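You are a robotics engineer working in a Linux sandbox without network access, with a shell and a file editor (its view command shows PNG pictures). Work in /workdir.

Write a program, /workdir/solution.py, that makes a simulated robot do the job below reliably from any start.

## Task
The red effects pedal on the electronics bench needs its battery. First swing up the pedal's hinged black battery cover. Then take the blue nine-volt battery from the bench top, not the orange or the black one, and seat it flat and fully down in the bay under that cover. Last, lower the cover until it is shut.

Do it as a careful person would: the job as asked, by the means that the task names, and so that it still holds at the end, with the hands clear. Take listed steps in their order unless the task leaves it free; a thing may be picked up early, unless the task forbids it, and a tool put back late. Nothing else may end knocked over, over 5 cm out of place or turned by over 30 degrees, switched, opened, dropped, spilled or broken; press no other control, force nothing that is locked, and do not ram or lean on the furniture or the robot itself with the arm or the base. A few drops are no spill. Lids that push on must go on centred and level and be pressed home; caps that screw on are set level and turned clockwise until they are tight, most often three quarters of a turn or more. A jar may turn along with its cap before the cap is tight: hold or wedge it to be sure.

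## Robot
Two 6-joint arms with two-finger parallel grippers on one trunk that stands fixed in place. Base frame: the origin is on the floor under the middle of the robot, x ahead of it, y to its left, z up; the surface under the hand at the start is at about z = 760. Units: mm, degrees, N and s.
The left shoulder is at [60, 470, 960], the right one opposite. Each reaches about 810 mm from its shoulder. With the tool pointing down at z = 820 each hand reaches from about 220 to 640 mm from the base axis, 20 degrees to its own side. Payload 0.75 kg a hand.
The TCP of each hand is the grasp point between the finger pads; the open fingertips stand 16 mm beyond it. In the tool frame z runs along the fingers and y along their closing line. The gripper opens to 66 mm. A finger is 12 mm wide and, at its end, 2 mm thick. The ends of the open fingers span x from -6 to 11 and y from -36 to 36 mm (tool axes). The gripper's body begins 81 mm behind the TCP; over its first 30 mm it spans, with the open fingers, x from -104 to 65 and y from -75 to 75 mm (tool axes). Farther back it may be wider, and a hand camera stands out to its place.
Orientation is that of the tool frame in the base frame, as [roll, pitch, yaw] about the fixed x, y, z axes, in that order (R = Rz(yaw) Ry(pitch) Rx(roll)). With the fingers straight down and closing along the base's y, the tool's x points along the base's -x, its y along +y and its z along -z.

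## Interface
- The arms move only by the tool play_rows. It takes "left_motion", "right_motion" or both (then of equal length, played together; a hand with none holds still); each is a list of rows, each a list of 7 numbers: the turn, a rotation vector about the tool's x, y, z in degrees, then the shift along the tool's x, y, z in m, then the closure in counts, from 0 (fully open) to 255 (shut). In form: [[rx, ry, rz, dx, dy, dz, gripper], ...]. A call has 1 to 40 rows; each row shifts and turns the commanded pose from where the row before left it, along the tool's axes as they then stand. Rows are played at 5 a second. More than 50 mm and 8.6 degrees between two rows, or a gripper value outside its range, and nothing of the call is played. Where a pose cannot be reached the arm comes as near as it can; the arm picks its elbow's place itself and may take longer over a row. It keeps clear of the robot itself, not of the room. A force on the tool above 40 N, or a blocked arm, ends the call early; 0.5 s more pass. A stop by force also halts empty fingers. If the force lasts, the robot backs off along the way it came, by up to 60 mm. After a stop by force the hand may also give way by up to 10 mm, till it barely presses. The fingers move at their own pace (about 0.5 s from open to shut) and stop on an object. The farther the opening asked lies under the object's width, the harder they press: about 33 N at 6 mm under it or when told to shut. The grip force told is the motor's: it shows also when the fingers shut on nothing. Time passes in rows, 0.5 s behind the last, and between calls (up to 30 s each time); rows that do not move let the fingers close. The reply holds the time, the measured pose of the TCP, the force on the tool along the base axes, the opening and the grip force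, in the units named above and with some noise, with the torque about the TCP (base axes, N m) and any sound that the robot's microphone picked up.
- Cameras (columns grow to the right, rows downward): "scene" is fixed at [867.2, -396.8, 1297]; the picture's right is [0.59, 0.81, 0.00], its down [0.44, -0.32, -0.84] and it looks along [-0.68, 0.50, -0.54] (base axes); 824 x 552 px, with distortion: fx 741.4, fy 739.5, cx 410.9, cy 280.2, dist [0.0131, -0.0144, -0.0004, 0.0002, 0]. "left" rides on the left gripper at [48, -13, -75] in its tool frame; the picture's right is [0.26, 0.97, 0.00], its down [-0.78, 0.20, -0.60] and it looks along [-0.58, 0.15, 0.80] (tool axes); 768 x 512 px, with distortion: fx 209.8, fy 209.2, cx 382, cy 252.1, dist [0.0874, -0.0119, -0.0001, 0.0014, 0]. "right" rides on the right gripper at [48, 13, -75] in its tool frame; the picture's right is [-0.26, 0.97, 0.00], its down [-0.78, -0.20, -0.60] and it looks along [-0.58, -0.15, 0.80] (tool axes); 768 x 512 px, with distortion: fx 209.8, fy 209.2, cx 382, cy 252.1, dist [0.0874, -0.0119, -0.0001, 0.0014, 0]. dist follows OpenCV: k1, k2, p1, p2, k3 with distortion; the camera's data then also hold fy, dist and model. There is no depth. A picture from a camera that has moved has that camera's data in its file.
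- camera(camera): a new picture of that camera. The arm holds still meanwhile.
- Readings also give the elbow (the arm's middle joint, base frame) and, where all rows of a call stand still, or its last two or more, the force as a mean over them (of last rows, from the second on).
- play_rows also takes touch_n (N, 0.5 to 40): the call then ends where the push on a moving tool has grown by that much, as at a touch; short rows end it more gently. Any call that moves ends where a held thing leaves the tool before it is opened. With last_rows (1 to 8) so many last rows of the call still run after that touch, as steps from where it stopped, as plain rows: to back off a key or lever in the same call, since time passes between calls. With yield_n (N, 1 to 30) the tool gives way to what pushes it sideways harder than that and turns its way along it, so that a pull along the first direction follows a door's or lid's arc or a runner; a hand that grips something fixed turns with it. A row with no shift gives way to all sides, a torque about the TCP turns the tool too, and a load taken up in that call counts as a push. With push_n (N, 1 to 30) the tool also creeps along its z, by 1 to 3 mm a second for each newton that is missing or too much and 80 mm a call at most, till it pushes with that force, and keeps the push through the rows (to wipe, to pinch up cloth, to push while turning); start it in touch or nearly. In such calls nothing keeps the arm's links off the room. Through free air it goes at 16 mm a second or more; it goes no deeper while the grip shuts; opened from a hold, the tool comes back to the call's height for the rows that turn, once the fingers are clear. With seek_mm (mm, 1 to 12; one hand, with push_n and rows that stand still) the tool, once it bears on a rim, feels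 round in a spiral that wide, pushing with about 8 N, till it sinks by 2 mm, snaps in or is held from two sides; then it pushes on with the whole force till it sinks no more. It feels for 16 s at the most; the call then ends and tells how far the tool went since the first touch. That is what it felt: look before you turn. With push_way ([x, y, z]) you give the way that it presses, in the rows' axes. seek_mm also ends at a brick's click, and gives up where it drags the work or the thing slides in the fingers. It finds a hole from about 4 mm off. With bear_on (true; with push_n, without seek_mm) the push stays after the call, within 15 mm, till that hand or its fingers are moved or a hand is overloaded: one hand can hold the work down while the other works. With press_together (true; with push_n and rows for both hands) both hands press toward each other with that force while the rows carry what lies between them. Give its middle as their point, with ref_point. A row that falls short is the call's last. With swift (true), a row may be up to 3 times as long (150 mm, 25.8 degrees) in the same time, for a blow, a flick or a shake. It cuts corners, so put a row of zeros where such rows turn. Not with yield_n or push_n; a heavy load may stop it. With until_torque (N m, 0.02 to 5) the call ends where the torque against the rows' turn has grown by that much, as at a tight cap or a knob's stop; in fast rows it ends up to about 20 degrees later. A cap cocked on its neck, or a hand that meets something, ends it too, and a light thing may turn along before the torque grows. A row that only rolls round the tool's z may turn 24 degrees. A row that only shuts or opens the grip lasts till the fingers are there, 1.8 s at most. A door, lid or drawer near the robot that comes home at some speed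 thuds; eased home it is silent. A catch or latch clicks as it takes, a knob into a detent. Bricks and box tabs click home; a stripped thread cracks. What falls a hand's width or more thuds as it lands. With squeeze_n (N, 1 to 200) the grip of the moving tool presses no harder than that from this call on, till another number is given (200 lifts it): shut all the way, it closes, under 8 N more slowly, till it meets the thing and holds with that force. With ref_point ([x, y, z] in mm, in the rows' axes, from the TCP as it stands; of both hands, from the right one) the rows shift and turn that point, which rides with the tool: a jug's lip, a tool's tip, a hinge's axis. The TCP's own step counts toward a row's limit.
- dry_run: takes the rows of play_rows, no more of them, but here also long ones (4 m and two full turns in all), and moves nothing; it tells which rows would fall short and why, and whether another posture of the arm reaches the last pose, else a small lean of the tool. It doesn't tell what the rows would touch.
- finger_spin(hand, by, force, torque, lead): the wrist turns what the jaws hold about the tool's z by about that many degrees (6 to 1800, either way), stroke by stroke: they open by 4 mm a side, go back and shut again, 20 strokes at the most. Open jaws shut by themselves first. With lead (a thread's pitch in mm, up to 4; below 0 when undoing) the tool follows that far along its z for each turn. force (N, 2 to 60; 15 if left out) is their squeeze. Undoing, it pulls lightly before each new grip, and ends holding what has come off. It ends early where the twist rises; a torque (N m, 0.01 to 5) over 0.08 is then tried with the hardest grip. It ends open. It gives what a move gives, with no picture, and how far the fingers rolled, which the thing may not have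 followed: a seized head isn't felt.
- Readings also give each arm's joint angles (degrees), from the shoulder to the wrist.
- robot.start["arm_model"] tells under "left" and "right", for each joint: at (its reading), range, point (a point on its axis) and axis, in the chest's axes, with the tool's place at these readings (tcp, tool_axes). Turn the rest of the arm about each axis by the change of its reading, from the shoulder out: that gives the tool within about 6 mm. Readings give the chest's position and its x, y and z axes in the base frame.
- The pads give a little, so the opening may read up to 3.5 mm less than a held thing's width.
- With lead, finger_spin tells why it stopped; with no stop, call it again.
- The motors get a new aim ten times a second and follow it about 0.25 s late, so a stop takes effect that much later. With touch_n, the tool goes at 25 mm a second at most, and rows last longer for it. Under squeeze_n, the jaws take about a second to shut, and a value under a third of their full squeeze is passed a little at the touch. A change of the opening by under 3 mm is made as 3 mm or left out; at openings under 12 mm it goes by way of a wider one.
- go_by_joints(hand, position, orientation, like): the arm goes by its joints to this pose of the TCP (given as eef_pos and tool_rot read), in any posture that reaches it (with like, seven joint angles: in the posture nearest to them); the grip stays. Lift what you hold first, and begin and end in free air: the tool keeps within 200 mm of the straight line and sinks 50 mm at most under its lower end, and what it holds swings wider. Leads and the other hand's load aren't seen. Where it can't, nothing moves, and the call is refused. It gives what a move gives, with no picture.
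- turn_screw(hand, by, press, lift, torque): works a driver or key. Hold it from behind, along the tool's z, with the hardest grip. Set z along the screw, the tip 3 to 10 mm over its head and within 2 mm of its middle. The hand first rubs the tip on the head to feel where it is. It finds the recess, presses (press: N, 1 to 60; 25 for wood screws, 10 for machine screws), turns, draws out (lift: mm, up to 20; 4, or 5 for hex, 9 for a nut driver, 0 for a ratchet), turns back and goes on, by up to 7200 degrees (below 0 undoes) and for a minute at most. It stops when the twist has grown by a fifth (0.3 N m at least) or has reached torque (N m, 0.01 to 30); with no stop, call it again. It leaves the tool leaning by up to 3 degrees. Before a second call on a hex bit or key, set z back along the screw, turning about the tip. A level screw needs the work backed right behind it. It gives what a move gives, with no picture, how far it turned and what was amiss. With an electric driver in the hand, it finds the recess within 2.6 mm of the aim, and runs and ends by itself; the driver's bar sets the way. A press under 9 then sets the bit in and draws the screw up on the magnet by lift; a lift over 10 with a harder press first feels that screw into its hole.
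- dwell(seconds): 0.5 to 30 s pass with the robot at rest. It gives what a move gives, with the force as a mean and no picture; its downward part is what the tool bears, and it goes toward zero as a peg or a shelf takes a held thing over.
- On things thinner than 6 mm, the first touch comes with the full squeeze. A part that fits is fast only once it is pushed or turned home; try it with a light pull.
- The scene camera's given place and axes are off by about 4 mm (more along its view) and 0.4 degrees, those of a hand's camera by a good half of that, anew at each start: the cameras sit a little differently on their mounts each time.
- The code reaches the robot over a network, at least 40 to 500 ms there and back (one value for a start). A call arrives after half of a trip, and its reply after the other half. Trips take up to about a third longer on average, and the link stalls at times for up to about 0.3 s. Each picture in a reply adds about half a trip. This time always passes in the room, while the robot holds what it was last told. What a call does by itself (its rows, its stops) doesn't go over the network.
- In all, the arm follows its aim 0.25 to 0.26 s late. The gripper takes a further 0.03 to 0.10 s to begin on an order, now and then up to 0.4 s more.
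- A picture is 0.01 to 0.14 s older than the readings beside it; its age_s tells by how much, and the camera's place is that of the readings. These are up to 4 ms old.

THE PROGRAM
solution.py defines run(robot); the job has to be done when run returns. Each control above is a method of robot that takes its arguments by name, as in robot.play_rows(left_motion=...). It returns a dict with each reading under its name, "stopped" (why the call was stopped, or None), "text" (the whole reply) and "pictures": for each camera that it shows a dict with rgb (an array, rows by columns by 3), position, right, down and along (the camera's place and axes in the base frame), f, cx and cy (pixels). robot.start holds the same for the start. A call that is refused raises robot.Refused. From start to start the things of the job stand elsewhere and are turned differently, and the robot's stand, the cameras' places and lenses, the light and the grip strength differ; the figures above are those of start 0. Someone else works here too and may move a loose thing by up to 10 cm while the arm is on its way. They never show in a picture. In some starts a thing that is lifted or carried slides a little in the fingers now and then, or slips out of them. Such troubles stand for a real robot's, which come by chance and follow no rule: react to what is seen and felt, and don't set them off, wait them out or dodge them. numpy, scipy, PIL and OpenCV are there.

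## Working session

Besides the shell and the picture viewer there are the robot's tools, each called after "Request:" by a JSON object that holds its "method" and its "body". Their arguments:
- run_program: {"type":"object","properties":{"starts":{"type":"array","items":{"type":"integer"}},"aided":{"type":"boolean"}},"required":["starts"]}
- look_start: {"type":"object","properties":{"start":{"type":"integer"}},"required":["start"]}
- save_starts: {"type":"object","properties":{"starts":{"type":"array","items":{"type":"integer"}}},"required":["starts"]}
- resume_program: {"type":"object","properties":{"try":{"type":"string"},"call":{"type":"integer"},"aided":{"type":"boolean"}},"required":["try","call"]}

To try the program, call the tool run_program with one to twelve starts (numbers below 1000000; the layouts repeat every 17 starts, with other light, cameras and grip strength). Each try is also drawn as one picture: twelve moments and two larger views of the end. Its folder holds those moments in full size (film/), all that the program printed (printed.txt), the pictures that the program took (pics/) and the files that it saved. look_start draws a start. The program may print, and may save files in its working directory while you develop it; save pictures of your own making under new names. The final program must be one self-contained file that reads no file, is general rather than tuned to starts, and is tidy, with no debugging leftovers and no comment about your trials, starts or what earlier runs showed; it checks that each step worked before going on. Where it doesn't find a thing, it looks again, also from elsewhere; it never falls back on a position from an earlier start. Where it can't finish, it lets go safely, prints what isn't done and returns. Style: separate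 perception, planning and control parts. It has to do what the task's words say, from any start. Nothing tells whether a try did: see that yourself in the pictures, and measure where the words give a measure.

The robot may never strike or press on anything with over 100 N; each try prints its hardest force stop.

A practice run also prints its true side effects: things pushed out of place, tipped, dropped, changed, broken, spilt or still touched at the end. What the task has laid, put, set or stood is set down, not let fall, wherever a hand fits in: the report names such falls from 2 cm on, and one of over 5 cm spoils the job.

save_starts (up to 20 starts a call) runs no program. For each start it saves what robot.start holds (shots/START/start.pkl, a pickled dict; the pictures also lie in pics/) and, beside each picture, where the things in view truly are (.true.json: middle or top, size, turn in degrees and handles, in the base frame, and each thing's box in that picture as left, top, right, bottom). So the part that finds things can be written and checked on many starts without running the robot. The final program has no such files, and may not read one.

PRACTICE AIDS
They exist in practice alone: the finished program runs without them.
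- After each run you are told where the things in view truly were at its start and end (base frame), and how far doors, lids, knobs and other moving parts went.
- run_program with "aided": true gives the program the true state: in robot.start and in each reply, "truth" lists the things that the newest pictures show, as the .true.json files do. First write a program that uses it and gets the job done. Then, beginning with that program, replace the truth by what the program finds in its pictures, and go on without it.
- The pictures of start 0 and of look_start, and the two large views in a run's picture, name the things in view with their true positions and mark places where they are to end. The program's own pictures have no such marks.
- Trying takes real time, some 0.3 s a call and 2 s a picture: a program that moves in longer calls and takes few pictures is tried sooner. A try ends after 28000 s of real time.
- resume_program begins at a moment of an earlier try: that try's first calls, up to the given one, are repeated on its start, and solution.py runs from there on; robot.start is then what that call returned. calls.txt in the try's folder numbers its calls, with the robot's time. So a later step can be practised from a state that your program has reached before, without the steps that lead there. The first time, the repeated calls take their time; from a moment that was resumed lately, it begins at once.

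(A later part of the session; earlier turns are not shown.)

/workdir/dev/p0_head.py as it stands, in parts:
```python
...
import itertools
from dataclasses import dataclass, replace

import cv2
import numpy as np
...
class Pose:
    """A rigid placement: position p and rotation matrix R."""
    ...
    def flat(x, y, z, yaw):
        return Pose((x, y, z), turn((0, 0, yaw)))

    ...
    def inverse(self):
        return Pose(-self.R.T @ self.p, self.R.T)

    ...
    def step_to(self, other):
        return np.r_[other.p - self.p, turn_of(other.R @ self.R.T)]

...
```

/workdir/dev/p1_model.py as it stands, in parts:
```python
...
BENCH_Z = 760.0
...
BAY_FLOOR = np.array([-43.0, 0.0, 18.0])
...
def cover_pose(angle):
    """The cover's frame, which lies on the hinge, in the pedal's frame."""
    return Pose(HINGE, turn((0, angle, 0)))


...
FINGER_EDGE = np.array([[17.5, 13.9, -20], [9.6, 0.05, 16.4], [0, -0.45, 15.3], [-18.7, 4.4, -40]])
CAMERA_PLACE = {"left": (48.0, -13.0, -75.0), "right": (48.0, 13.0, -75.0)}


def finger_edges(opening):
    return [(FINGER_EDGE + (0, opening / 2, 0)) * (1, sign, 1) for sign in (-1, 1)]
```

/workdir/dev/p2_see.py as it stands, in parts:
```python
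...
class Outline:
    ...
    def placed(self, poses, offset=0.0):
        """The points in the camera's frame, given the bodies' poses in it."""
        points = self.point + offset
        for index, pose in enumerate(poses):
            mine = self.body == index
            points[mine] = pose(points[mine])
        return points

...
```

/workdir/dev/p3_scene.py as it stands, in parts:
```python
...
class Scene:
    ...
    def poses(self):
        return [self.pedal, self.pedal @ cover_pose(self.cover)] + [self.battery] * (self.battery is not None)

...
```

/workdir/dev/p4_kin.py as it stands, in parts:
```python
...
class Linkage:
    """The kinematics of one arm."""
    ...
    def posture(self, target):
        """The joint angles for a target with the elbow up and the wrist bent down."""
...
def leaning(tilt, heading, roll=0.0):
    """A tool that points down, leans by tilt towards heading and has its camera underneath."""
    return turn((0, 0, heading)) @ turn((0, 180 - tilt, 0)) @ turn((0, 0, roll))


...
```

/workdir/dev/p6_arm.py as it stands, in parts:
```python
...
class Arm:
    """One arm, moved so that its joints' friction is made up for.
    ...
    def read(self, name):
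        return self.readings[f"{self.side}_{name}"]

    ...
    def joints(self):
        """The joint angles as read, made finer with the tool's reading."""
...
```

```bash
cd /workdir/dev; cat x0.py geo0.py dbg.py arm1.py e5.py e6.py sim1.py t1.py; ls /workdir /workdir/runs /workdir/runs/006*
```

```text
import pickle
np.set_printoptions(suppress=True,linewidth=200,precision=2)
LOG=[]
def truth(r,name): return [t for t in r.get('truth',[]) if t['name']==name]
_follow=Arm.follow
def follow(s,path,free=True):
    q0=s.joints(); u,d=s.lead_up.copy(),s.lead_down.copy()
    r=_follow(s,path,free)
    LOG.append(dict(kind='move',side=s.side,q0=q0,goal=s.goal,q=s.joints(),lead=s.lead(),up=u,dn=d,n=len(path),miss=s.miss(),F=s.read('contact_force'),t=s.readings['time'],last=(path[-1]-(path[-2] if len(path)>1 else q0))))
    if not r: print('STOP',s.readings['stopped'])
    if 'out of reach' in s.readings['text']: print('OOR')
    return r
Arm.follow=follow
def run(robot):
    try: job(robot)
    finally: pickle.dump(LOG,open('log.pkl','wb'))
def boxpts(lo,hi,s=12):
    g=[np.linspace(a,b,max(2,int(np.ceil((b-a)/s))+1)) for a,b in zip(lo,hi)]
    P=np.stack(np.meshgrid(*g,indexing='ij'),-1).reshape(-1,3)
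    return P[((P==lo)|(P==hi)).any(1)]
def handpts(w,side):
    P=[]
    for z in np.linspace(16,-56,13):
        f=(16-z)/72
        for x in np.linspace(-1-13*f,10+20*f,4):
            for y in (0,2+21*f):
                P+=[[x,w/2+y,z],[x,-w/2-y,z]]
    cy=-13 if side=='left' else 13
    return np.vstack([P,boxpts([-10,-w/2-24,-81],[24,w/2+24,-60]),boxpts([-22,-75,-115],[28,75,-81]),boxpts([-104,-24,-140],[-22,24,-85]),
        boxpts([31,cy-15,-95],[65,cy+15,-70]),boxpts([-30,-35,-220],[30,35,-115],20)])
import json,pickle,glob,os,sys
np.set_printoptions(suppress=True,linewidth=200,precision=2)
def loadraw(path):
    d=json.load(open(path+'.json')); d={k:(np.array(v) if isinstance(v,list) else v) for k,v in d.items()}
    d['rgb']=cv2.imread(path+'.png')[:,:,::-1].copy(); return d
def loadpic(path):
    p=Picture(loadraw(path)); p.name=path; return p
def draw(pic,outline,poses,half=(110,85),z=2.5,gamma=.65,text='',centre=None):
    px,n=outline.in_picture(pic,poses)
    c=(px.min(0)+px.max(0))/2 if centre is None else np.array(centre)
    x0,y0=c[0]-half[0],c[1]-half[1]
    M=np.array([[z,0,-x0*z],[0,z,-y0*z]],float)
    im=cv2.warpAffine((255*(np.clip(pic.rgb[:,:,::-1],0,255)/255.)**gamma).astype(np.uint8),M,(int(2*half[0]*z),int(2*half[1]*z)),flags=cv2.INTER_CUBIC)
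    if len(px):
        e,n,s=find_edges(pic,outline,poses,2); ok=(np.abs(((e-px)*n).sum(1))<1.2)&(s>3.7)
        for p,o in zip(px@M[:,:2].T+M[:,2],ok): cv2.circle(im,tuple((p*16).astype(int)),20,(0,255,0) if o else (255,255,0),-1,cv2.LINE_AA,4)
    cv2.putText(im,text,(3,14),0,.45,(255,255,255),1); return im
def grid(o,cols,name='/workdir/m1.png'):
    o=list(o)
    while len(o)%cols: o.append(o[0]*0)
    cv2.imwrite(name,np.vstack([np.hstack(o[i:i+cols]) for i in range(0,len(o),cols)]))
LOG=[]
class FArm:
    def __init__(s,robot,side):
        s.robot=robot; s.side=side; s.last=robot.start; s.grip=0; s.K=Kin(robot.start,side)
        s.cp,s.cR=s.pose()
        s.up=np.array([.17,.7,.65,.6,.35,.6]); s.dn=-np.array([.17,1.85,.45,.6,.35,.6])
    def pose(s):
        return np.array(s.last[s.side+'_eef_pos'],float),Rot.from_euler('xyz',s.last[s.side+'_tool_rot'],degrees=True).as_matrix()
    def q(s):
        return s.K.ik(*s.pose(),np.array(s.last[s.side+'_joint angles'])[[0,1,3,4,5,6]])
    def go(s,path,step=20,turn=6,tag='',hold=0,**kw):
        p,R=s.pose(); q=q0=s.q(); lead=s.K.ik(s.cp,s.cR,q)-q
        rows=[]; cp,cR=s.cp,s.cR
        for a,A in path:
            a=np.array(a,float); w=vr(R.T@A); n=max(1,int(np.ceil(max(np.linalg.norm(a-p)/step,np.linalg.norm(w)/turn))))
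            for i in range(1,n+1):
                qn=s.K.ik(p+(a-p)*i/n,R@rv(w*i/n),q); d=qn-q
                g=np.clip(np.abs(d)/0.1,0,1)
                lead=lead+g*(np.where(d>0,s.up,s.dn)-lead); q=qn
                np_,nR=s.K.fk(q+lead)
                m=int(np.ceil(max(np.linalg.norm(np_-cp)/49,np.linalg.norm(vr(cR.T@nR))/8.5,1e-9))); dp=(np_-cp)/m; dw=vr(cR.T@nR)/m
                for k in range(m):
                    rows.append([*map(float,dw),*map(float,cR.T@dp/1000),int(s.grip)]); cR=cR@rv(dw)
                cp=np_
            p,R=a,A
        rows+=[[0,0,0,0,0,0,int(s.grip)]]*hold
        for i in range(0,len(rows),40):
            s.last=s.robot.play_rows(**{s.side+'_motion':rows[i:i+40]},**kw)
            if s.last['stopped']: break
        s.cp,s.cR=cp,cR; s.goal=p,R
        LOG.append(dict(side=s.side,tag=tag,cp=cp,cR=cR,goal=s.goal,q0=q0,dlast=d,r={k:v for k,v in s.last.items() if k not in('pictures',)}))
        s.show(tag)
        if s.last['stopped']:
            print('STOP',s.last['stopped']); s.cp,s.cR=s.pose()
        return s.last
    def settle(s,p,R,n=3,tol=.6,tag='settle',**kw):
        for i in range(n):
            if np.linalg.norm(s.pose()[0]-p)<tol: break
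            s.go([(p,R)],tag=tag,**kw)
    def show(s,tag):
        m,M=s.pose(); r=s.last
        print(tag,'t',r['time'],'goal',s.goal[0].round(1),'err',(m-s.goal[0]).round(1),'rot',vr(M@s.goal[1].T).round(1),'F',r[s.side+'_contact_force'],'e',(s.K.ik(s.cp,s.cR,s.q())-s.q()).round(2),'open',r[s.side+'_opening'],r['stopped'] or '',[l for l in r['text'].split('\n') if not l.startswith(('time','left_','right_','chest','left joints','right joints'))] or '',{k:v for k,v in r.items() if 'sound' in k or 'heard' in k} or '')
    def hold(s,grip,n=3,**kw):
        s.grip=grip; s.last=s.robot.play_rows(**{s.side+'_motion':[[0,0,0,0,0,0,int(grip)]]*n},**kw); s.show('hold'); return s.last
def savelog(): pickle.dump(LOG,open('log.pkl','wb'))
np.set_printoptions(suppress=True,linewidth=200)

def push(s,F,n=4):
    q=s.q(); J=s.K.fk(q,True)[2]; tau=np.degrees(J[:3]).T@np.array(F)/1000
    lead=tau/np.array([2.4,2.4,2.4,1,1,1])+(s.up+s.dn)/2
    p,R=s.K.fk(q+lead); dp=(p-s.cp)/n; dw=vr(s.cR.T@R)/n; rows=[]; cR=s.cR
    for k in range(n):
        rows.append([*map(float,dw),*map(float,cR.T@dp/1000),int(s.grip)]); cR=cR@rv(dw)
    s.last=s.robot.play_rows(**{s.side+'_motion':rows}); s.cp,s.cR=p,R; s.show('push')
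FArm.push=push
def run(robot):
    try: job(robot)
    finally: savelog()
def job(robot):
    a=FArm(robot,'right'); b=FArm(robot,'left')
    def shot(*cams):
        for c in cams:
            r=robot.camera(camera=c)
        t=truth(r,'overdrive battery cover'); print('   cover',t and t[0]['now'],[(x['centre'],x['yaw'],x['tilt']) for x in truth(r,'overdrive pedal')])
        return r
    piv=np.array(truth(robot.start,'overdrive battery cover')[0]['pivot'])
    R=tilted(58,-75); P=piv+[26,20,1]-R@[10,0,16]
    b.grip=255
    b.go([(P+[-30,60,120],tilted(40,-50)),(P+[0,0,25],R)],tag='L pre')
    b.go([(P+[0,0,-4],R)],step=5,tag='L down'); b.push([0,0,-22]); shot('left')
    a.last=b.last
    def at(ang,r=72,n=0):
        t=np.radians(ang); u=np.array([-np.cos(t),0,np.sin(t)]); nn=np.array([np.sin(t),0,np.cos(t)]); Q=tilted(45+ang*.15,0)
        return piv+r*u-3*nn-Q@[-1.5,0,8],Q
    a.grip=70; a.up[1]=.9; a.dn[1]=-1.55
    p,Q=at(0)
    a.go([(p+[-40,-30,80],Q),(p+[-20,0,0],Q)],tag='R pre'); shot('right')
    a.go([(p,Q)],step=4,tag='R at'); shot('right')
    a.hold(255,5); shot('right')
    for k in range(14):
        d=np.array([1.0,1.0,6]) if k else np.array([1,1,25])
        q=a.q(); J=a.K.fk(q,True)[2]; tau=np.degrees(J[:3]).T@np.array([0,0,2. if k else 8.])/1000
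        np_,nR=a.K.fk(a.K.ik(a.cp,a.cR,q)+tau/[2.4,2.4,2.4,1,1,1])
        dp=(np_-a.cp)/3; dw=vr(a.cR.T@nR)/3; rows=[]
        for i in range(3): rows.append([*map(float,dw),*map(float,a.cR.T@dp/1000),255]); a.cR=a.cR@rv(dw)
        a.cp=np_; a.last=robot.play_rows(right_motion=rows); a.show(f'pull{k}'); print(a.last['left_contact_force'],a.last['left_eef_pos'])
        t=truth(shot('right'),'overdrive battery cover')[0]['now']
        if t>3 or a.last['stopped']: break
    a.up[1]=.9
    for ang in (max(t,10),max(t,20),max(t,30)):
        a.go([at(ang)],step=3,tag=f'lift{ang}'); shot('right')
    a.hold(70,4); shot('right')
    for ang in (45,60,75,90,97):
        a.go([at(ang,70,0)],step=3,tag=f'lift{ang}'); shot('right')
    shot('scene')
    a.hold(70,4); shot('right')
    p,Q=at(97)
    a.go([(p-40*Q[:,2],Q)],tag='back'); shot('right','scene')
    b.last=a.last; b.go([(P+[0,20,40],R),(P+[-150,200,180],tilted(20,-45))],tag='L up'); a.last=b.last; a.grip=0
    a.go([(piv+[-60,0,60],tilted(15,0))],tag='v1'); shot('right')
    a.go([(piv+[-35,0,30],tilted(25,0))],tag='v2'); shot('right')
    a.go([(piv+[-80,0,25],tilted(40,0))],tag='v3'); shot('right')
    a.go([(piv+[-110,0,50],tilted(10,0))],tag='v4'); shot('right')
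    a.go([(piv+[-60,-40,70],tilted(20,40))],tag='v5'); shot('right')
    a.go([(piv+[-160,-90,140],tilted(0,0))],tag='v6'); shot('right','scene')
def travel(a,target):
    q0=a.joints(); q1=a.linkage.posture(target)
    if q1 is None or q1[2]<44 or q1[4]<15 or q1[1]>67: return False
    n=int(np.abs(q1-q0).max()/4)+1
    a.follow([q0+(q1-q0)*(i+1)/n for i in range(n)]); return True
def job(robot):
    R=dict(robot.start); A={s:Arm(robot,s,R) for s in ('left','right')}
    c=truth(robot.start,'overdrive pedal')[0]['centre']; P=Pose.flat(c[0],c[1],760,0)
    b=min(truth(robot.start,'nine-volt battery'),key=lambda t:t['centre'][0])
    LOG.append(dict(kind='start',start={k:v for k,v in robot.start.items() if k!='pictures'}))
    def shot(a,tag):
        r=robot.camera(camera=a.side); LOG.append(dict(kind='pic',side=a.side,tag=tag,q=a.joints(),lead=a.lead(),pose=(a.read_pose().p,a.read_pose().R),opening=a.read('opening'),truth=r.get('truth')))
    for s,sg in (('left',1),('right',-1)): travel(A[s],Pose((300,270*sg,1000),leaning(0,-20*sg)))
    for s,sg in (('right',-1),('left',1)):
        a=A[s]
        V=[('a',(-120,0,130),35,-15*sg),('b',(-115,0,75),45,0),('c',(-125,0,55),45,0),('d',(-80,10*sg,100),55,0),('e',(-40,45*sg,110),55,-70*sg),('f',(-120,20*sg,100),25,-50*sg)]
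        for tag,p,t,az in V:
            T=P@Pose(p,leaning(t,az))
            if travel(a,T):
                a.settle(); shot(a,tag)
                if tag in 'ce':
                    for d in ((3,0,0),(0,-3,0),(0,0,3),(-2,2,-2)):
                        T=T.shifted(d); a.move(T); a.settle()
                    a.follow([a.goal]); q=a.joints(); R.update(robot.dwell(seconds=5)); print('creep',a.linkage.pose(a.joints()).p-a.linkage.pose(q).p)
        for k,(t,dz) in enumerate(((20,70),(20,45),(35,60))):
            for az in sorted([wrap(b['yaw']+90*i) for i in range(4)],key=lambda z:abs(wrap(z+45*sg))):
                if abs(wrap(az+45*sg))<50 and travel(a,Pose(np.array(b['centre'])+(0,0,dz)-20*leaning(t,az)[:,2],leaning(t,az))):
                    a.settle(); shot(a,f'bat{k}'); break
        a.move(a.pose().shifted((-30,20*sg,60)))
        travel(a,Pose((300,270*sg,1000),leaning(0,-20*sg)))
    robot.camera(camera='scene')
for f in ('p0_head','p1_model','p2_see','p4_kin','p6_arm','dbg'): exec(open(f+'.py').read())
rng=np.random.default_rng(0)
class Sim:
    def __init__(s):
        s.start=pickle.load(open('../shots/5/start.pkl','rb')); s.K=Linkage(s.start,'right'); s.q=s.K.posture(Pose((480,-30,830),leaning(40,0))); s.c=s.K.pose(s.q); s.last=s.c; s.qc=s.q.copy()
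        s.h=np.array([.17,1.25,.5,.45,.3,.4])*rng.uniform(.8,1.2,6); s.b=np.array([0,-.6,.1,-.2,-.1,0])+rng.normal(0,[.03,.2,.1,.2,.1,.2]); s.start={**s.start,**s.rd()}; s.n=0; s.tr=[]
    def rd(s):
        T=s.K.pose(s.q); return {'right_eef_pos':T.p.round(1),'right_tool_rot':Rotation.from_matrix(T.R).as_euler('xyz',degrees=True).round(1),'right_joint angles':np.insert(s.q,2,0).round(1),'stopped':None}
    def play_rows(s,right_motion):
        s.n+=1
        for r in right_motion:
            for k in (0,1):
                s.c=s.c@Pose(np.array(r[3:6])*500,turn(np.array(r[:3])/2)) if k==0 else e
                if k==0: e=s.c@Pose(turn(np.array(r[:3])/2).T@np.array(r[3:6])*500,turn(np.array(r[:3])/2))
                if np.linalg.norm(s.last.step_to(s.c)*[1,1,1,3,3,3])>1:
                    s.last=s.c; s.qc=s.K.solve(s.c.nudged(rng.normal(0,[.45]*3+[.1]*3)),s.q)
                s.q=np.clip(s.q,s.qc-s.b-s.h,s.qc-s.b+s.h)
        s.tr.append(s.K.pose(s.q).p); return s.rd()
for risk,shy in ((0,0),(.2,0),(.5,0),(.5,.5),(.2,.5),(1,.3),(.2,1)):
    Arm.RISK,Arm.SHY=risk,shy; N=[];E=[];F=[];X=[]
    for t in range(12):
        r=Sim(); a=Arm(r,'right',dict(r.start))
        for k in range(8):
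            T=Pose((480,-30,830)+rng.normal(0,6,3),leaning(40,0)); a.move(T,step=5); F.append(np.linalg.norm(a.miss()[:3])); n=r.n; a.settle(.8); N.append(r.n-n); E.append(np.linalg.norm(a.miss()[:3])); X.append(max([0]+[np.linalg.norm(p-T.p) for p in r.tr[n:]]))
    print(risk,shy,'first',np.percentile(F,[50,95]),'calls',np.mean(N).round(1),'end',np.percentile(E,[50,95,100]),'excursion',np.percentile(X,[50,95]))
for f in ('p0_head','p1_model','p2_see','p3_scene','dbg'): exec(open(f+'.py').read())
import time; o=[]
for s in range(17):
    t=time.time(); v=scene_view(pickle.load(open(f'../shots/{s}/start.pkl','rb'))['pictures']['scene']); T=json.load(open(glob.glob(f'../shots/{s}/pics/*scene.true.json')[0]))['things']
    b=min([t for t in T if t['name']=='nine-volt battery'],key=lambda t:t['centre'][0]); p=[t for t in T if t['name']=='overdrive pedal'][0]
    m=find_pedal(v)
    if m is None: print(s,'no pedal'); continue
    n=find_battery(v,m.scene)
    print(s,(m.scene.pedal.p-p['centre'])[:2],round(m.scene.pedal.yaw,1),round(m.fit.share(0,1),2),m.fit.count(0,1),'| bat',*([] if n is None else [(n.scene.battery.p-b['centre']),round(wrap(n.scene.battery.yaw-b['yaw'])),round(n.fit.share(2),2),n.fit.count(2),round(terminals_ahead(v,n),2)]),round(time.time()-t,1))
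    im=v.picture.rgb[:,:,::-1].astype(np.uint8).copy()
    for q in v.pixels(find_clutter(v,(n or m).scene)): cv2.circle(im,tuple(q.astype(int)),2,(0,255,255),-1)
    o.append(cv2.resize(im[152:],(412,200),interpolation=cv2.INTER_AREA))
grid(o,4)
/workdir:
dev
m1.png
m2.png
pics
runs
shots
solution.py
start0

/workdir/runs:
002_start10
003_start10
004_start10
005_start10
006_start10
007_start12
007_start3
007_start5
008_start5
009_start5

/workdir/runs/006_start10:
calls.txt
film
film.png
log.pkl
pics
printed.txt
solution.py
```

View /workdir/start0/pics/000_scene.png

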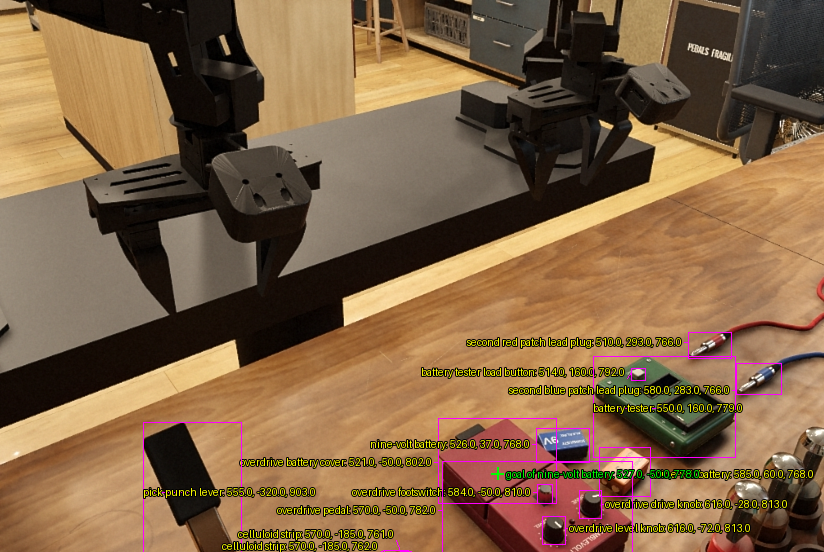

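View /workdir/runs/006_start10/film.png

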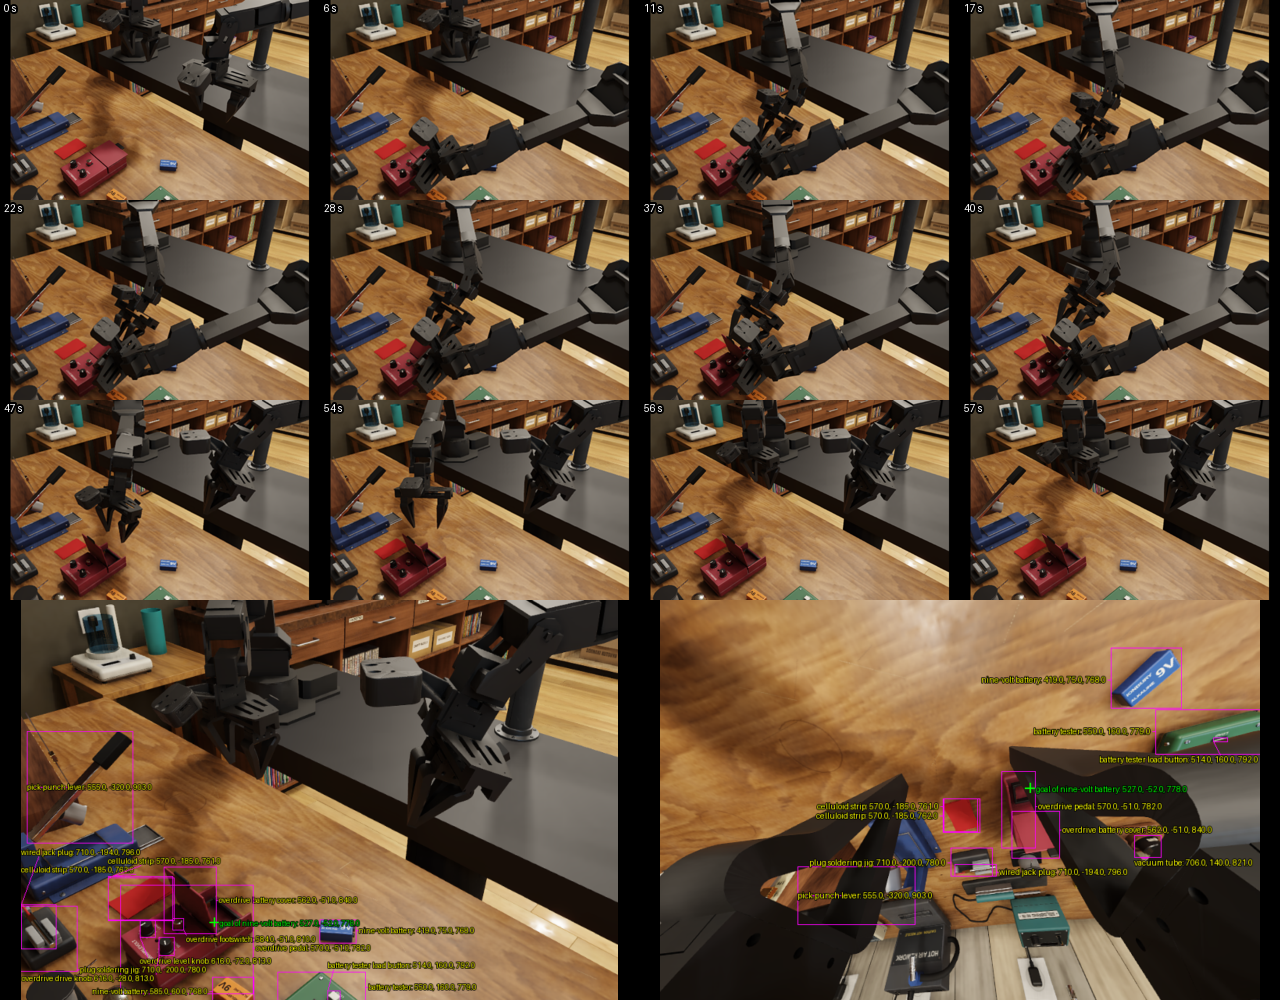

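```bash
cd /workdir; cut -c1-230 runs/006_start10/printed.txt | head -90; ls runs/006_start10/pics | grep png | tr '\n' ' '; python3 - <<'E'
import json,glob
T=json.load(open(glob.glob('/workdir/shots/0/pics/*scene.true.json')[0]))
for t in T['things']: print({k:v for k,v in t.items() if k!='box'})
E
```

```text
L pre t 4.2 goal [581.9 -22.  846. ] err [-0.9 -0.3 -2. ] rot [ 0.5  0.2 -0.2] F [-21.8, 12.7, 5.3] e [-0.25  0.46 -0.06  1.49  0.06 -1.36] open 0.0   
L down t 6.2 goal [581.9 -22.  817. ] err [ 2.1 -0.3  1.4] rot [-0.  -0.   0.2] F [-19.1, 12.5, 8.5] e [-0.15  0.36  0.54  1.37 -0.52 -1.64] open 0.0   
push t 7.6 goal [581.9 -22.  817. ] err [-0.6  0.4  0.8] rot [-0.8  1.2  0.6] F [24.7, -15.4, 24.5] e [ 0.05  6.49  2.35 -4.17  0.66  0.75] open 0.0  ['left hand out of reach, approached as far as the arm can: row 4 (row 4: joint 
   cover -0.0 [([570.0, -50.0, 782.0], -90.0, 0)]
R pre t 11.3 goal [459.3 -50.  804.6] err [ 0.5  0.5 -2.1] rot [-0.1 -0.1 -0.1] F [-7.8, -11.1, 5.9] e [-0.15  0.48 -0.14 -0.39 -0.43  0.36] open 47.9   
   cover -0.0 [([570.0, -50.0, 782.0], -90.0, 0)]
R at t 13.1 goal [479.3 -50.  804.6] err [-1.4 -0.1 -4. ] rot [-0.2  0.4 -0.1] F [-9.9, -13.3, 5.6] e [-0.25  0.48 -0.29  0.2  -0.45 -0.45] open 47.9   
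   cover -0.0 [([570.0, -50.0, 782.0], -90.0, 0)]
hold t 15.1 goal [479.3 -50.  804.6] err [-1.1  1.6 -3.9] rot [0.1 0.6 0.3] F [-3.5, -1.7, 4.7] e [-0.18  0.47 -0.13 -0.12  0.02  0.  ] open 27.6   
   cover -0.0 [([570.0, -51.0, 782.0], -89.0, 0)]
pull0 t 16.5 goal [479.3 -50.  804.6] err [-1.2  1.8 -3.6] rot [0.1 0.7 0.3] F [-14.8, -20.4, -6.7] e [-0.18 -1.45 -1.12 -1.12  0.12  0.24] open 27.6   
[13.6, -9.8, 28.3] [579.4, -21.4, 818.0]
   cover 0.2 [([570.0, -51.0, 782.0], -89.0, 0)]
pull1 t 18.0 goal [479.3 -50.  804.6] err [-0.2  3.9 -0.1] rot [ 0.4  0.3 -0. ] F [-10.3, -8.5, -5.1] e [-0.31 -1.94 -0.79 -1.28 -0.32  0.05] open 27.6   
[12.3, -8.0, 29.8] [579.2, -21.2, 817.9]
   cover 3.2 [([571.0, -50.0, 782.0], -90.0, 0)]
lift10 t 19.9 goal [479.7 -50.  817. ] err [-1.1  1.5 -3.1] rot [-0.1 -0.1  0.7] F [16.2, 22.5, -11.9] e [-0.04 -1.84  0.46  0.05  0.84  0.3 ] open 27.6   
   cover 10.8 [([570.0, -51.0, 782.0], -89.0, 0)]
lift20 t 21.9 goal [482.4 -50.  829. ] err [-2.1  1.5 -6.6] rot [-0.3  0.3  0.7] F [11.6, 16.8, -12.1] e [-0.25 -2.16  0.16 -0.3   0.94  0.53] open 27.6   
   cover 17.9 [([570.0, -51.0, 782.0], -89.0, 0)]
lift30 t 24.1 goal [487.1 -50.  840.5] err [-1.9  1.8 -5.5] rot [-0.2  0.2  0.4] F [3.3, 8.4, -10.1] e [-0.39 -2.15 -0.38 -0.41  0.61  0.36] open 27.6   
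   cover 29.0 [([570.0, -51.0, 782.0], -89.0, 0)]
hold t 26.0 goal [487.1 -50.  840.5] err [0.8 0.1 0.2] rot [-0.1 -0.4 -0.4] F [2.9, 4.9, -7.8] e [-0.26 -1.82 -0.09 -0.22 -0.17  0.18] open 47.6   
   cover 32.8 [([570.0, -51.0, 782.0], -89.0, 0)]
lift45 t 28.1 goal [499.2 -50.  854.2] err [ 0.7  1.5 -1. ] rot [-0.7  0.   0.7] F [1.9, 2.4, -7.1] e [-0.18 -1.91  0.07 -0.79 -0.11  0.63] open 47.6   
   cover 48.1 [([570.0, -51.0, 782.0], -89.0, 0)]
lift60 t 30.4 goal [513.  -50.  865.6] err [0.6 0.5 2.1] rot [ 0.5 -0.1 -0.2] F [-3.4, -3.0, -5.1] e [-0.14 -1.3  -0.36 -0.64  0.41  0.34] open 47.6   
   cover 66.5 [([570.0, -51.0, 782.0], -89.0, 0)]
lift75 t 32.4 goal [529.5 -50.  873. ] err [-0.1 -0.6 -2.7] rot [-0.9  0.1  0.3] F [-10.7, -14.6, 4.1] e [-0.18  0.58 -0.33 -0.67  0.18  0.26] open 47.6   
   cover 81.6 [([570.0, -51.0, 782.0], -89.0, 0)]
lift90 t 34.7 goal [547.4 -50.  875.9] err [-1.8  2.9 -3.4] rot [-0.   0.1  0.2] F [-13.7, -14.1, 4.0] e [-0.46  0.41 -0.16 -0.58 -0.35  0.41] open 47.6   
   cover 96.6 [([570.0, -51.0, 782.0], -89.0, 0)]
lift97 t 36.3 goal [555.9 -50.  875.6] err [-5.9  8.5 -2.5] rot [0.1 0.1 1.2] F [-12.2, -6.4, 6.3] e [-0.98  0.59 -0.33 -0.4   0.06  0.42] open 47.6   
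   cover 100.0 [([570.0, -51.0, 782.0], -89.0, 0)]
   cover 100.0 [([570.0, -51.0, 782.0], -89.0, 0)]
hold t 38.2 goal [555.9 -50.  875.6] err [-5.9  8.9 -2.6] rot [0.1 0.1 1.2] F [-12.7, -7.1, 5.4] e [-1.01  0.51 -0.21 -0.46  0.02  0.48] open 47.6   
   cover 100.0 [([570.0, -51.0, 782.0], -89.0, 0)]
back t 39.6 goal [521.7 -50.  897.9] err [-1.8 -1.4 -6.5] rot [ 0.2  0.6 -0.8] F [11.8, 16.1, -7.0] e [ 0.08 -2.01  0.56  0.04  0.05 -0.03] open 47.6   
   cover 99.9 [([570.0, -51.0, 782.0], -89.0, 0)]
L up t 44.6 goal [ 431.9  178.  1001. ] err [-5.6  5.7 11.5] rot [-1.1 -1.5  0.6] F [9.8, -5.6, -2.4] e [ 0.22  1.07 -1.48 -0.37  1.41  0.02] open 0.0   
v1 t 46.8 goal [498. -50. 863.] err [-1.9  0.4 -4.3] rot [-0.2  0.6  0.6] F [-18.3, -19.0, -0.8] e [-0.19  0.58 -0.56  0.17  0.36  0.11] open 65.5   
   cover 98.8 [([570.0, -51.0, 782.0], -89.0, 0)]
v2 t 48.1 goal [523. -50. 833.] err [-1.2 -1.3 -5.5] rot [-0.5  0.7 -0.3] F [2.7, 2.3, 5.6] e [ 0.19  0.21  1.12 -0.85 -1.02  0.68] open 65.5   
   cover 98.8 [([570.0, -51.0, 782.0], -89.0, 0)]
v3 t 49.5 goal [478. -50. 828.] err [-1.4 -1.  -5.3] rot [-0.2  0.4 -0.3] F [11.5, 16.9, -7.2] e [ 0.12 -2.02  0.61 -0.75 -0.42  0.32] open 65.5   
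   cover 98.8 [([570.0, -51.0, 782.0], -89.0, 0)]
v4 t 51.4 goal [448. -50. 853.] err [-1.4  0.9 -3.8] rot [-0.2  0.3  0.5] F [-13.9, -16.5, -0.9] e [-0.29  0.48 -0.37  0.45  0.39 -0.22] open 65.5   
   cover 98.8 [([570.0, -51.0, 782.0], -89.0, 0)]
v5 t 53.6 goal [498. -90. 873.] err [-2.7 -0.2 -5.5] rot [-0.2  0.8  0. ] F [17.0, 14.8, -2.5] e [-0.2  -1.92  0.36  0.12 -0.39 -0.42] open 65.5   
   cover 98.8 [([570.0, -51.0, 782.0], -89.0, 0)]
v6 t 56.0 goal [ 398. -140.  943.] err [-2.6  0.5 -2.2] rot [ 0.3  0.6 -0.4] F [13.5, 13.5, -1.1] e [ 0.18 -1.5   0.13 -0.05  0.6   0.35] open 65.5   
   cover 98.8 [([570.0, -51.0, 782.0], -89.0, 0)]
000_left.png 000_right.png 000_scene.png 005_left.png 008_right.png 010_right.png 012_right.png 015_right.png 017_right.png 019_right.png 022_right.png 024_right.png 026_right.png 029_right.png 031_right.png 033_right.png 036_right.png 038_right.png 039_scene.png 041_right.png 043_right.png 044_scene.png 048_right.png 050_right.png 052_right.png 054_right.png 057_right.png 059_right.png 060_scene.png {'name': 'overdrive battery cover', 'centre': [521.0, -50.0, 802.0], 'handles': [[484.0, -50.0, 802.0]], 'moves': 'turns', 'axis': [0.0, 1.0, 0.0], 'pivot': [558.0, -50.0, 803.0], 'now': -0.0, 'shut_open': [0.0, 100.0]}
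{'name': 'nine-volt battery', 'centre': [526.0, 37.0, 768.0], 'size': [45.0, 26.0, 17.0], 'yaw': -115.0, 'tilt': 0, 'foot_top_z': [760.0, 777.0]}
{'name': 'overdrive battery bay', 'top': [527.0, -50.0, 778.0], 'size': [54.0, 32.0], 'yaw': -90.0}
{'name': 'pick punch lever', 'centre': [555.0, -320.0, 903.0], 'handles': [[506.0, -320.0, 947.0]], 'moves': 'turns', 'axis': [0.0, -1.0, 0.0], 'pivot': [656.0, -320.0, 845.0], 'now': -0.0, 'shut_open': [0.0, 50.0]}
{'name': 'battery tester load button', 'centre': [514.0, 160.0, 792.0], 'handles': [[514.0, 160.0, 795.0]], 'moves': 'slides', 'axis': [0.0, 0.0, -1.0], 'now': -0.0, 'shut_open': [0.0, 3.0]}
{'name': 'battery tester', 'centre': [550.0, 160.0, 779.0], 'size': [85.0, 115.0, 37.0], 'yaw': -90.0, 'tilt': 0, 'foot_top_z': [760.0, 797.0]}
{'name': 'second red patch lead plug', 'centre': [510.0, 293.0, 766.0], 'size': [12.0, 12.0, 62.0], 'yaw': -179.0, 'tilt': 90, 'foot_top_z': [760.0, 773.0]}
{'name': 'celluloid strip', 'centre': [570.0, -185.0, 762.0], 'size': [50.0, 80.0, 2.0], 'yaw': -84.0, 'tilt': 0, 'foot_top_z': [761.0, 763.0]}
{'name': 'celluloid strip', 'centre': [570.0, -185.0, 761.0], 'size': [50.0, 80.0, 2.0], 'yaw': -90.0, 'tilt': 0, 'foot_top_z': [760.0, 761.0]}
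{'name': 'nine-volt battery', 'centre': [585.0, 60.0, 768.0], 'size': [45.0, 26.0, 17.0], 'yaw': -82.0, 'tilt': 0, 'foot_top_z': [760.0, 777.0]}
{'name': 'metronome pendulum', 'centre': [544.0, -502.0, 884.0], 'moves': 'turns', 'axis': [0.96, -0.17, -0.22], 'pivot': [527.0, -499.0, 806.0], 'now': 0.0, 'shut_open': [-30.0, 30.0]}
{'name': 'second blue patch lead plug', 'centre': [580.0, 283.0, 766.0], 'size': [12.0, 12.0, 62.0], 'yaw': -179.0, 'tilt': 90, 'foot_top_z': [760.0, 773.0]}
{'name': 'overdrive footswitch', 'centre': [584.0, -50.0, 810.0], 'handles': [[584.0, -50.0, 816.0]], 'moves': 'slides', 'axis': [0.0, 0.0, -1.0], 'now': -0.0, 'shut_open': [0.0, 3.0]}
{'name': 'overdrive level knob', 'centre': [616.0, -72.0, 813.0], 'handles': [[616.0, -72.0, 814.0]], 'moves': 'turns', 'axis': [0.0, 0.0, -1.0], 'pivot': [616.0, -72.0, 804.0], 'now': 135.0, 'shut_open': [0.0, 270.0]}
{'name': 'overdrive drive knob', 'centre': [616.0, -28.0, 813.0], 'handles': [[616.0, -28.0, 814.0]], 'moves': 'turns', 'axis': [0.0, 0.0, -1.0], 'pivot': [616.0, -28.0, 804.0], 'now': 67.5, 'shut_open': [0.0, 270.0]}
{'name': 'overdrive pedal', 'centre': [570.0, -50.0, 782.0], 'size': [85.0, 150.0, 44.0], 'yaw': -90.0, 'tilt': 0, 'foot_top_z': [760.0, 804.0]}
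```

```bash
cd /workdir/dev; cat > p5a_room.py <<'E'
def box_points(low, high, spacing):
    """Points on the faces of a box."""
    axes = [np.linspace(a, b, int(np.ceil((b - a) / spacing)) + 1) for a, b in zip(low, high)]
    points = np.stack(np.meshgrid(*axes), -1).reshape(-1, 3)
    return points[((points == low) | (points == high)).any(1)]


@lru_cache
def hand_points(opening, up_to=16.0):
    """Points on a hand, in the tool's frame, no farther along the fingers than up_to."""
    parts = [box_points(low, high, 15) for low, high in HAND_BOXES]
    for z in np.linspace(up_to, -80, 18):
        back, front, thick = (np.interp(z, FINGER_SECTIONS[:, 0], sizes) for sizes in FINGER_SECTIONS.T[1:])
        finger = box_points((back, opening / 2, z), (front, opening / 2 + thick, z), 9)
        parts += [finger, finger * (1, -1, 1)]
    return np.vstack(parts)


class Room:
    """What a hand has to keep clear of."""

    def __init__(self, scene, other_hand=None):
        self.scene = replace(scene, battery=None) if scene.held else scene
        self.other_hand = None if other_hand is None else cKDTree(other_hand)

    def clearance(self, points):
        """The distance to the bench, to the things of the job and to the other hand."""
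        gaps = [points[:, 2].min() - BENCH_Z]
        for blocks, pose in zip(self.scene.blocks(), self.scene.poses()):
            local = pose.inverse()(points)
            for block in blocks:
                outside = np.maximum(np.maximum(block.low - local, local - block.high), 0)
                gaps.append(np.sqrt((outside * outside).sum(1).min()))
        if self.other_hand is not None:
            gaps.append(self.other_hand.query(points, distance_upper_bound=60)[0].min() - 12)
        return min(gaps)

    def headroom(self, points):
        """The distance to where other things may stand: beside the pedal, and higher farther off."""
        x, y, z = self.scene.pedal.inverse()(points).T
        height = 40 + np.clip(1.5 * (np.maximum(np.abs(y) - 130, x - 70)), 0, 160)
        return np.maximum(z - height, -85 - x).min()


def comfort(joints):
    """How many degrees a posture has to spare before it gets awkward."""
    return min(68 - joints[1], joints[2] - 40, 115 - abs(joints[3]),
               joints[4] - 12, 122 - joints[4], 170 - abs(joints[5]))
E
python3 - <<'E'
s=open('p1_model.py').read()
s=s.replace('''def finger_edges''','''# A finger's cross-section at three places along the tool's z (z, from x, to x,
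# thickness), and the rest of the hand: rail, wrist and the parts on either side.
FINGER_SECTIONS = np.array([[-80, -22, 28, 25], [-40, -19, 22, 21], [16, 0, 10, 2]], float)
HAND_BOXES = [((-22, -75, -115), (28, 75, -81)), ((-30, -35, -230), (30, 35, -115)),
              ((31, -28, -100), (65, 28, -70)), ((-104, -24, -140), (-40, 24, -85))]


def finger_edges''').replace('13.0, -75.0)}\n\n\n# A','13.0, -75.0)}\n\n# A')
open('p1_model.py','w').write(s)
s=open('p0_head.py').read()
s=s.replace("from dataclasses import dataclass, replace\n","from dataclasses import dataclass, replace\nfrom functools import lru_cache\n")
open('p0_head.py','w').write(s)
E
cat > t2.py <<'E'
for f in ('p0_head','p1_model','p2_see','p3_scene','p4_kin','p5a_room','dbg'): exec(open(f+'.py').read())
st=pickle.load(open('../shots/0/start.pkl','rb')); L={s:Linkage(st,s) for s in ('left','right')}
print(len(hand_points(0)))
def cf(s,T):
    q=L[s].posture(T); return -99 if q is None else round(comfort(q))
for c in ((570,-100),(570,-50),(570,0),(620,0),(620,-50),(520,0)):
    P=Pose.flat(*c,760,0); print('PEDAL',c)
    s='right'
    for name,ang,r in (('tab0',0,72),('tab30',30,72),('tab65',65,70),('tab97',97,70),('push97',97,55)):
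        pt=cover_pose(ang)([-r,0,-3])
        print('  ',name,[[cf(s,P@placed(leaning(t,h),pt,(-1.5,0,8))) for t in (35,45,55,65,75)] for h in (0,20,40)])
    print('   insert',[cf(s,P@placed(leaning(t,0),BAY_FLOOR+(0,0,13),(5,0,11))) for t in range(25,61,5)],[cf(s,P@placed(leaning(t,0),BAY_FLOOR+(0,0,33),(5,0,11))) for t in range(25,61,5)])
    for s,sg in (('right',1),('left',-1)):
        print('   behind',s,[[cf(s,P@placed(leaning(t,h*sg),(20,-30*sg,92),(5,0,16))) for t in (35,45,55,65,75)] for h in (45,60,75,90)])
E
python3 t2.py
```

```text
1174
PEDAL (570, -100)
   tab0 [[26, 26, 25, 15, 6], [11, 7, -5, -20, -26], [1, -52, -62, -63, -63]]
   tab30 [[30, 27, 29, 18, 8], [15, 8, 4, -16, -25], [7, -10, -63, -64, -64]]
   tab65 [[30, 29, 29, 21, 9], [20, 9, 9, -13, -25], [14, -3, -52, -60, -62]]
   tab97 [[25, 27, 27, 24, 9], [24, 11, 6, -11, -27], [20, 3, -8, -51, -56]]
   push97 [[24, 26, 26, 22, 7], [22, 9, 6, -14, -28], [17, 0, -26, -52, -57]]
   insert [20, 21, 22, 23, 23, 22, 22, 20] [22, 23, 24, 25, 25, 25, 24, 23]
   behind right [[21, 7, 2, -24, -36], [25, 20, 18, 9, -6], [20, 23, 23, 21, 16], [6, 13, 14, 12, 9]]
   behind left [[-99, -99, 3, -10, -62], [-99, -99, -3, 6, -5], [-99, -99, -99, -8, -1], [-99, -99, -99, -99, -99]]
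PEDAL (570, -50)
   tab0 [[21, 21, 19, 17, 12], [17, 11, 10, -9, -18], [6, -8, -46, -54, -56]]
   tab30 [[24, 24, 23, 21, 15], [21, 13, 15, -4, -16], [12, -5, -41, -53, -56]]
   tab65 [[21, 24, 23, 22, 16], [26, 15, 12, 0, -16], [19, 2, -32, -57, -60]]
   tab97 [[8, 19, 20, 19, 16], [21, 17, 10, 4, -16], [24, 7, -10, -64, -65]]
   push97 [[10, 18, 19, 17, 14], [22, 16, 10, 1, -18], [23, 5, -58, -65, -65]]
   insert [12, 14, 15, 16, 16, 16, 16, 15] [11, 16, 17, 18, 18, 18, 18, 17]
   behind right [[22, 8, -2, -29, -43], [18, 20, 14, 9, -10], [9, 18, 19, 18, 14], [-12, 2, 9, 9, 6]]
   behind left [[-99, 8, 0, -39, -57], [-99, 3, 12, 9, -11], [-99, -99, 3, 8, 7], [-99, -99, -99, -99, -99]]
PEDAL (570, 0)
   tab0 [[12, 13, 12, 10, 6], [19, 17, 18, 3, -9], [13, -2, -22, -43, -49]]
   tab30 [[13, 16, 16, 14, 10], [21, 19, 17, 8, -7], [18, 2, -5, -41, -48]]
   tab65 [[-1, 11, 15, 14, 11], [16, 22, 17, 14, -5], [22, 8, -6, -40, -51]]
   tab97 [[-99, -4, 7, 10, 8], [1, 17, 16, 16, -4], [8, 13, -4, -44, -55]]
   push97 [[-99, -2, 8, 9, 6], [3, 17, 15, 16, -6], [10, 11, -6, -46, -56]]
   insert [-99, -8, 1, 6, 7, 8, 7, 7] [-99, -9, 0, 6, 9, 10, 10, 9]
   behind right [[8, 12, -4, -35, -50], [3, 18, 12, 12, -12], [-12, 8, 14, 14, 12], [-99, -99, -5, 2, 1]]
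   behind left [[8, 12, -4, -35, -50], [3, 18, 12, 12, -12], [-12, 8, 14, 14, 12], [-99, -99, -5, 2, 1]]
PEDAL (620, 0)
   tab0 [[-2, 6, 7, 5, 1], [12, 15, 14, 5, -11], [15, 1, -15, -49, -54]]
   tab30 [[-8, 6, 10, 8, 6], [11, 17, 15, 11, -8], [17, 6, -7, -47, -54]]
   tab65 [[-99, -11, 3, 7, 5], [-5, 13, 16, 15, -4], [3, 14, -4, -47, -57]]
   tab97 [[-99, -99, -99, -7, -1], [-99, -5, 11, 13, 0], [-99, 4, 3, -57, -64]]
   push97 [[-99, -99, -99, -6, -2], [-99, -3, 11, 12, -2], [-99, 6, 1, -59, -63]]
   insert [-99, -99, -99, -99, -12, -4, -1, 0] [-99, -99, -99, -99, -12, -4, 1, 2]
   behind right [[-99, 3, 4, -2, -36], [-99, -7, 10, 11, 3], [-99, -99, -99, 0, 1], [-99, -99, -99, -99, -99]]
   behind left [[-99, 3, 4, -2, -37], [-99, -7, 10, 11, 3], [-99, -99, -99, 0, 1], [-99, -99, -99, -99, -99]]
PEDAL (620, -50)
   tab0 [[15, 16, 15, 13, 9], [20, 11, 12, -9, -21], [12, -5, -56, -61, -62]]
   tab30 [[17, 19, 18, 17, 13], [22, 13, 11, -4, -19], [17, 0, -54, -62, -63]]
   tab65 [[4, 16, 18, 17, 14], [17, 17, 10, 4, -17], [21, 7, -10, -61, -63]]
   tab97 [[-99, 0, 11, 12, 10], [0, 17, 10, 10, -15], [4, 14, -3, -43, -56]]
   push97 [[-99, 2, 11, 11, 9], [2, 17, 9, 8, -17], [7, 12, -5, -47, -57]]
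   insert [-99, -4, 5, 8, 10, 10, 10, 9] [-99, -4, 4, 10, 12, 12, 12, 12]
   behind right [[0, 17, 3, -6, -32], [-10, 10, 16, 16, 2], [-99, -9, 5, 8, 6], [-99, -99, -99, -99, -99]]
   behind left [[-99, -99, 0, -5, -40], [-99, -99, -11, 4, 4], [-99, -99, -99, -99, -99], [-99, -99, -99, -99, -99]]
PEDAL (520, 0)
   tab0 [[18, 18, 16, 13, 9], [23, 18, 22, 4, -6], [9, -1, -21, -37, -43]]
   tab30 [[21, 21, 20, 17, 14], [26, 20, 21, 8, -4], [14, 1, -10, -35, -42]]
   tab65 [[16, 21, 20, 18, 15], [26, 22, 19, 12, -4], [20, 4, -2, -35, -45]]
   tab97 [[4, 14, 17, 16, 13], [19, 23, 17, 15, -4], [25, 8, -5, -38, -49]]
   push97 [[5, 15, 16, 15, 12], [21, 21, 17, 12, -6], [23, 6, -5, -40, -49]]
   insert [7, 11, 13, 13, 14, 13, 13, 12] [6, 12, 15, 15, 16, 16, 15, 14]
   behind right [[23, 5, -9, -55, -59], [23, 13, 7, -5, -23], [17, 22, 23, 21, 5], [4, 14, 16, 15, 12]]
   behind left [[23, 5, -9, -55, -59], [23, 13, 7, -5, -23], [17, 22, 23, 21, 5], [4, 14, 16, 15, 12]]
```

```bash
cd /workdir/dev; grep -h -o "out of reach[^']*" ../runs/*/printed.txt | cut -c1-260 | sort | uniq -c | head; cat > e9.py <<'E'
np.set_printoptions(suppress=True,linewidth=200,precision=1)
def run(robot):
    a=Arm(robot,'right',dict(robot.start))
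    def row(A,B):
        c=A.step_to(B); return [*(A.R.T@c[3:]).tolist(),*(A.R.T@c[:3]/1000).tolist(),0]
    for t,z in ((55,797),(45,797),(60,880)):
        P=[a.command]+[Pose((x,0,z),leaning(t,0)) for x in np.r_[480,np.arange(540,640,3)]]
        r=robot.dry_run(right_motion=[row(A,B) for A,B in zip(P,P[1:])])
        print(r['text'][:420])
        print([(i+1,round(q[2])) for i,T in enumerate(P[1:]) if (q:=a.linkage.posture(T)) is not None])
E
cat p0_head.py p1_model.py p2_see.py p3_scene.py p4_kin.py p6_arm.py e9.py > ../solution.py
```

```text
      1 out of reach, approached as far as the arm can: row 4 (row 4: joint 2 at its end (1 is at the shoulder); short by 18.0 mm and 2.0 degrees)
```

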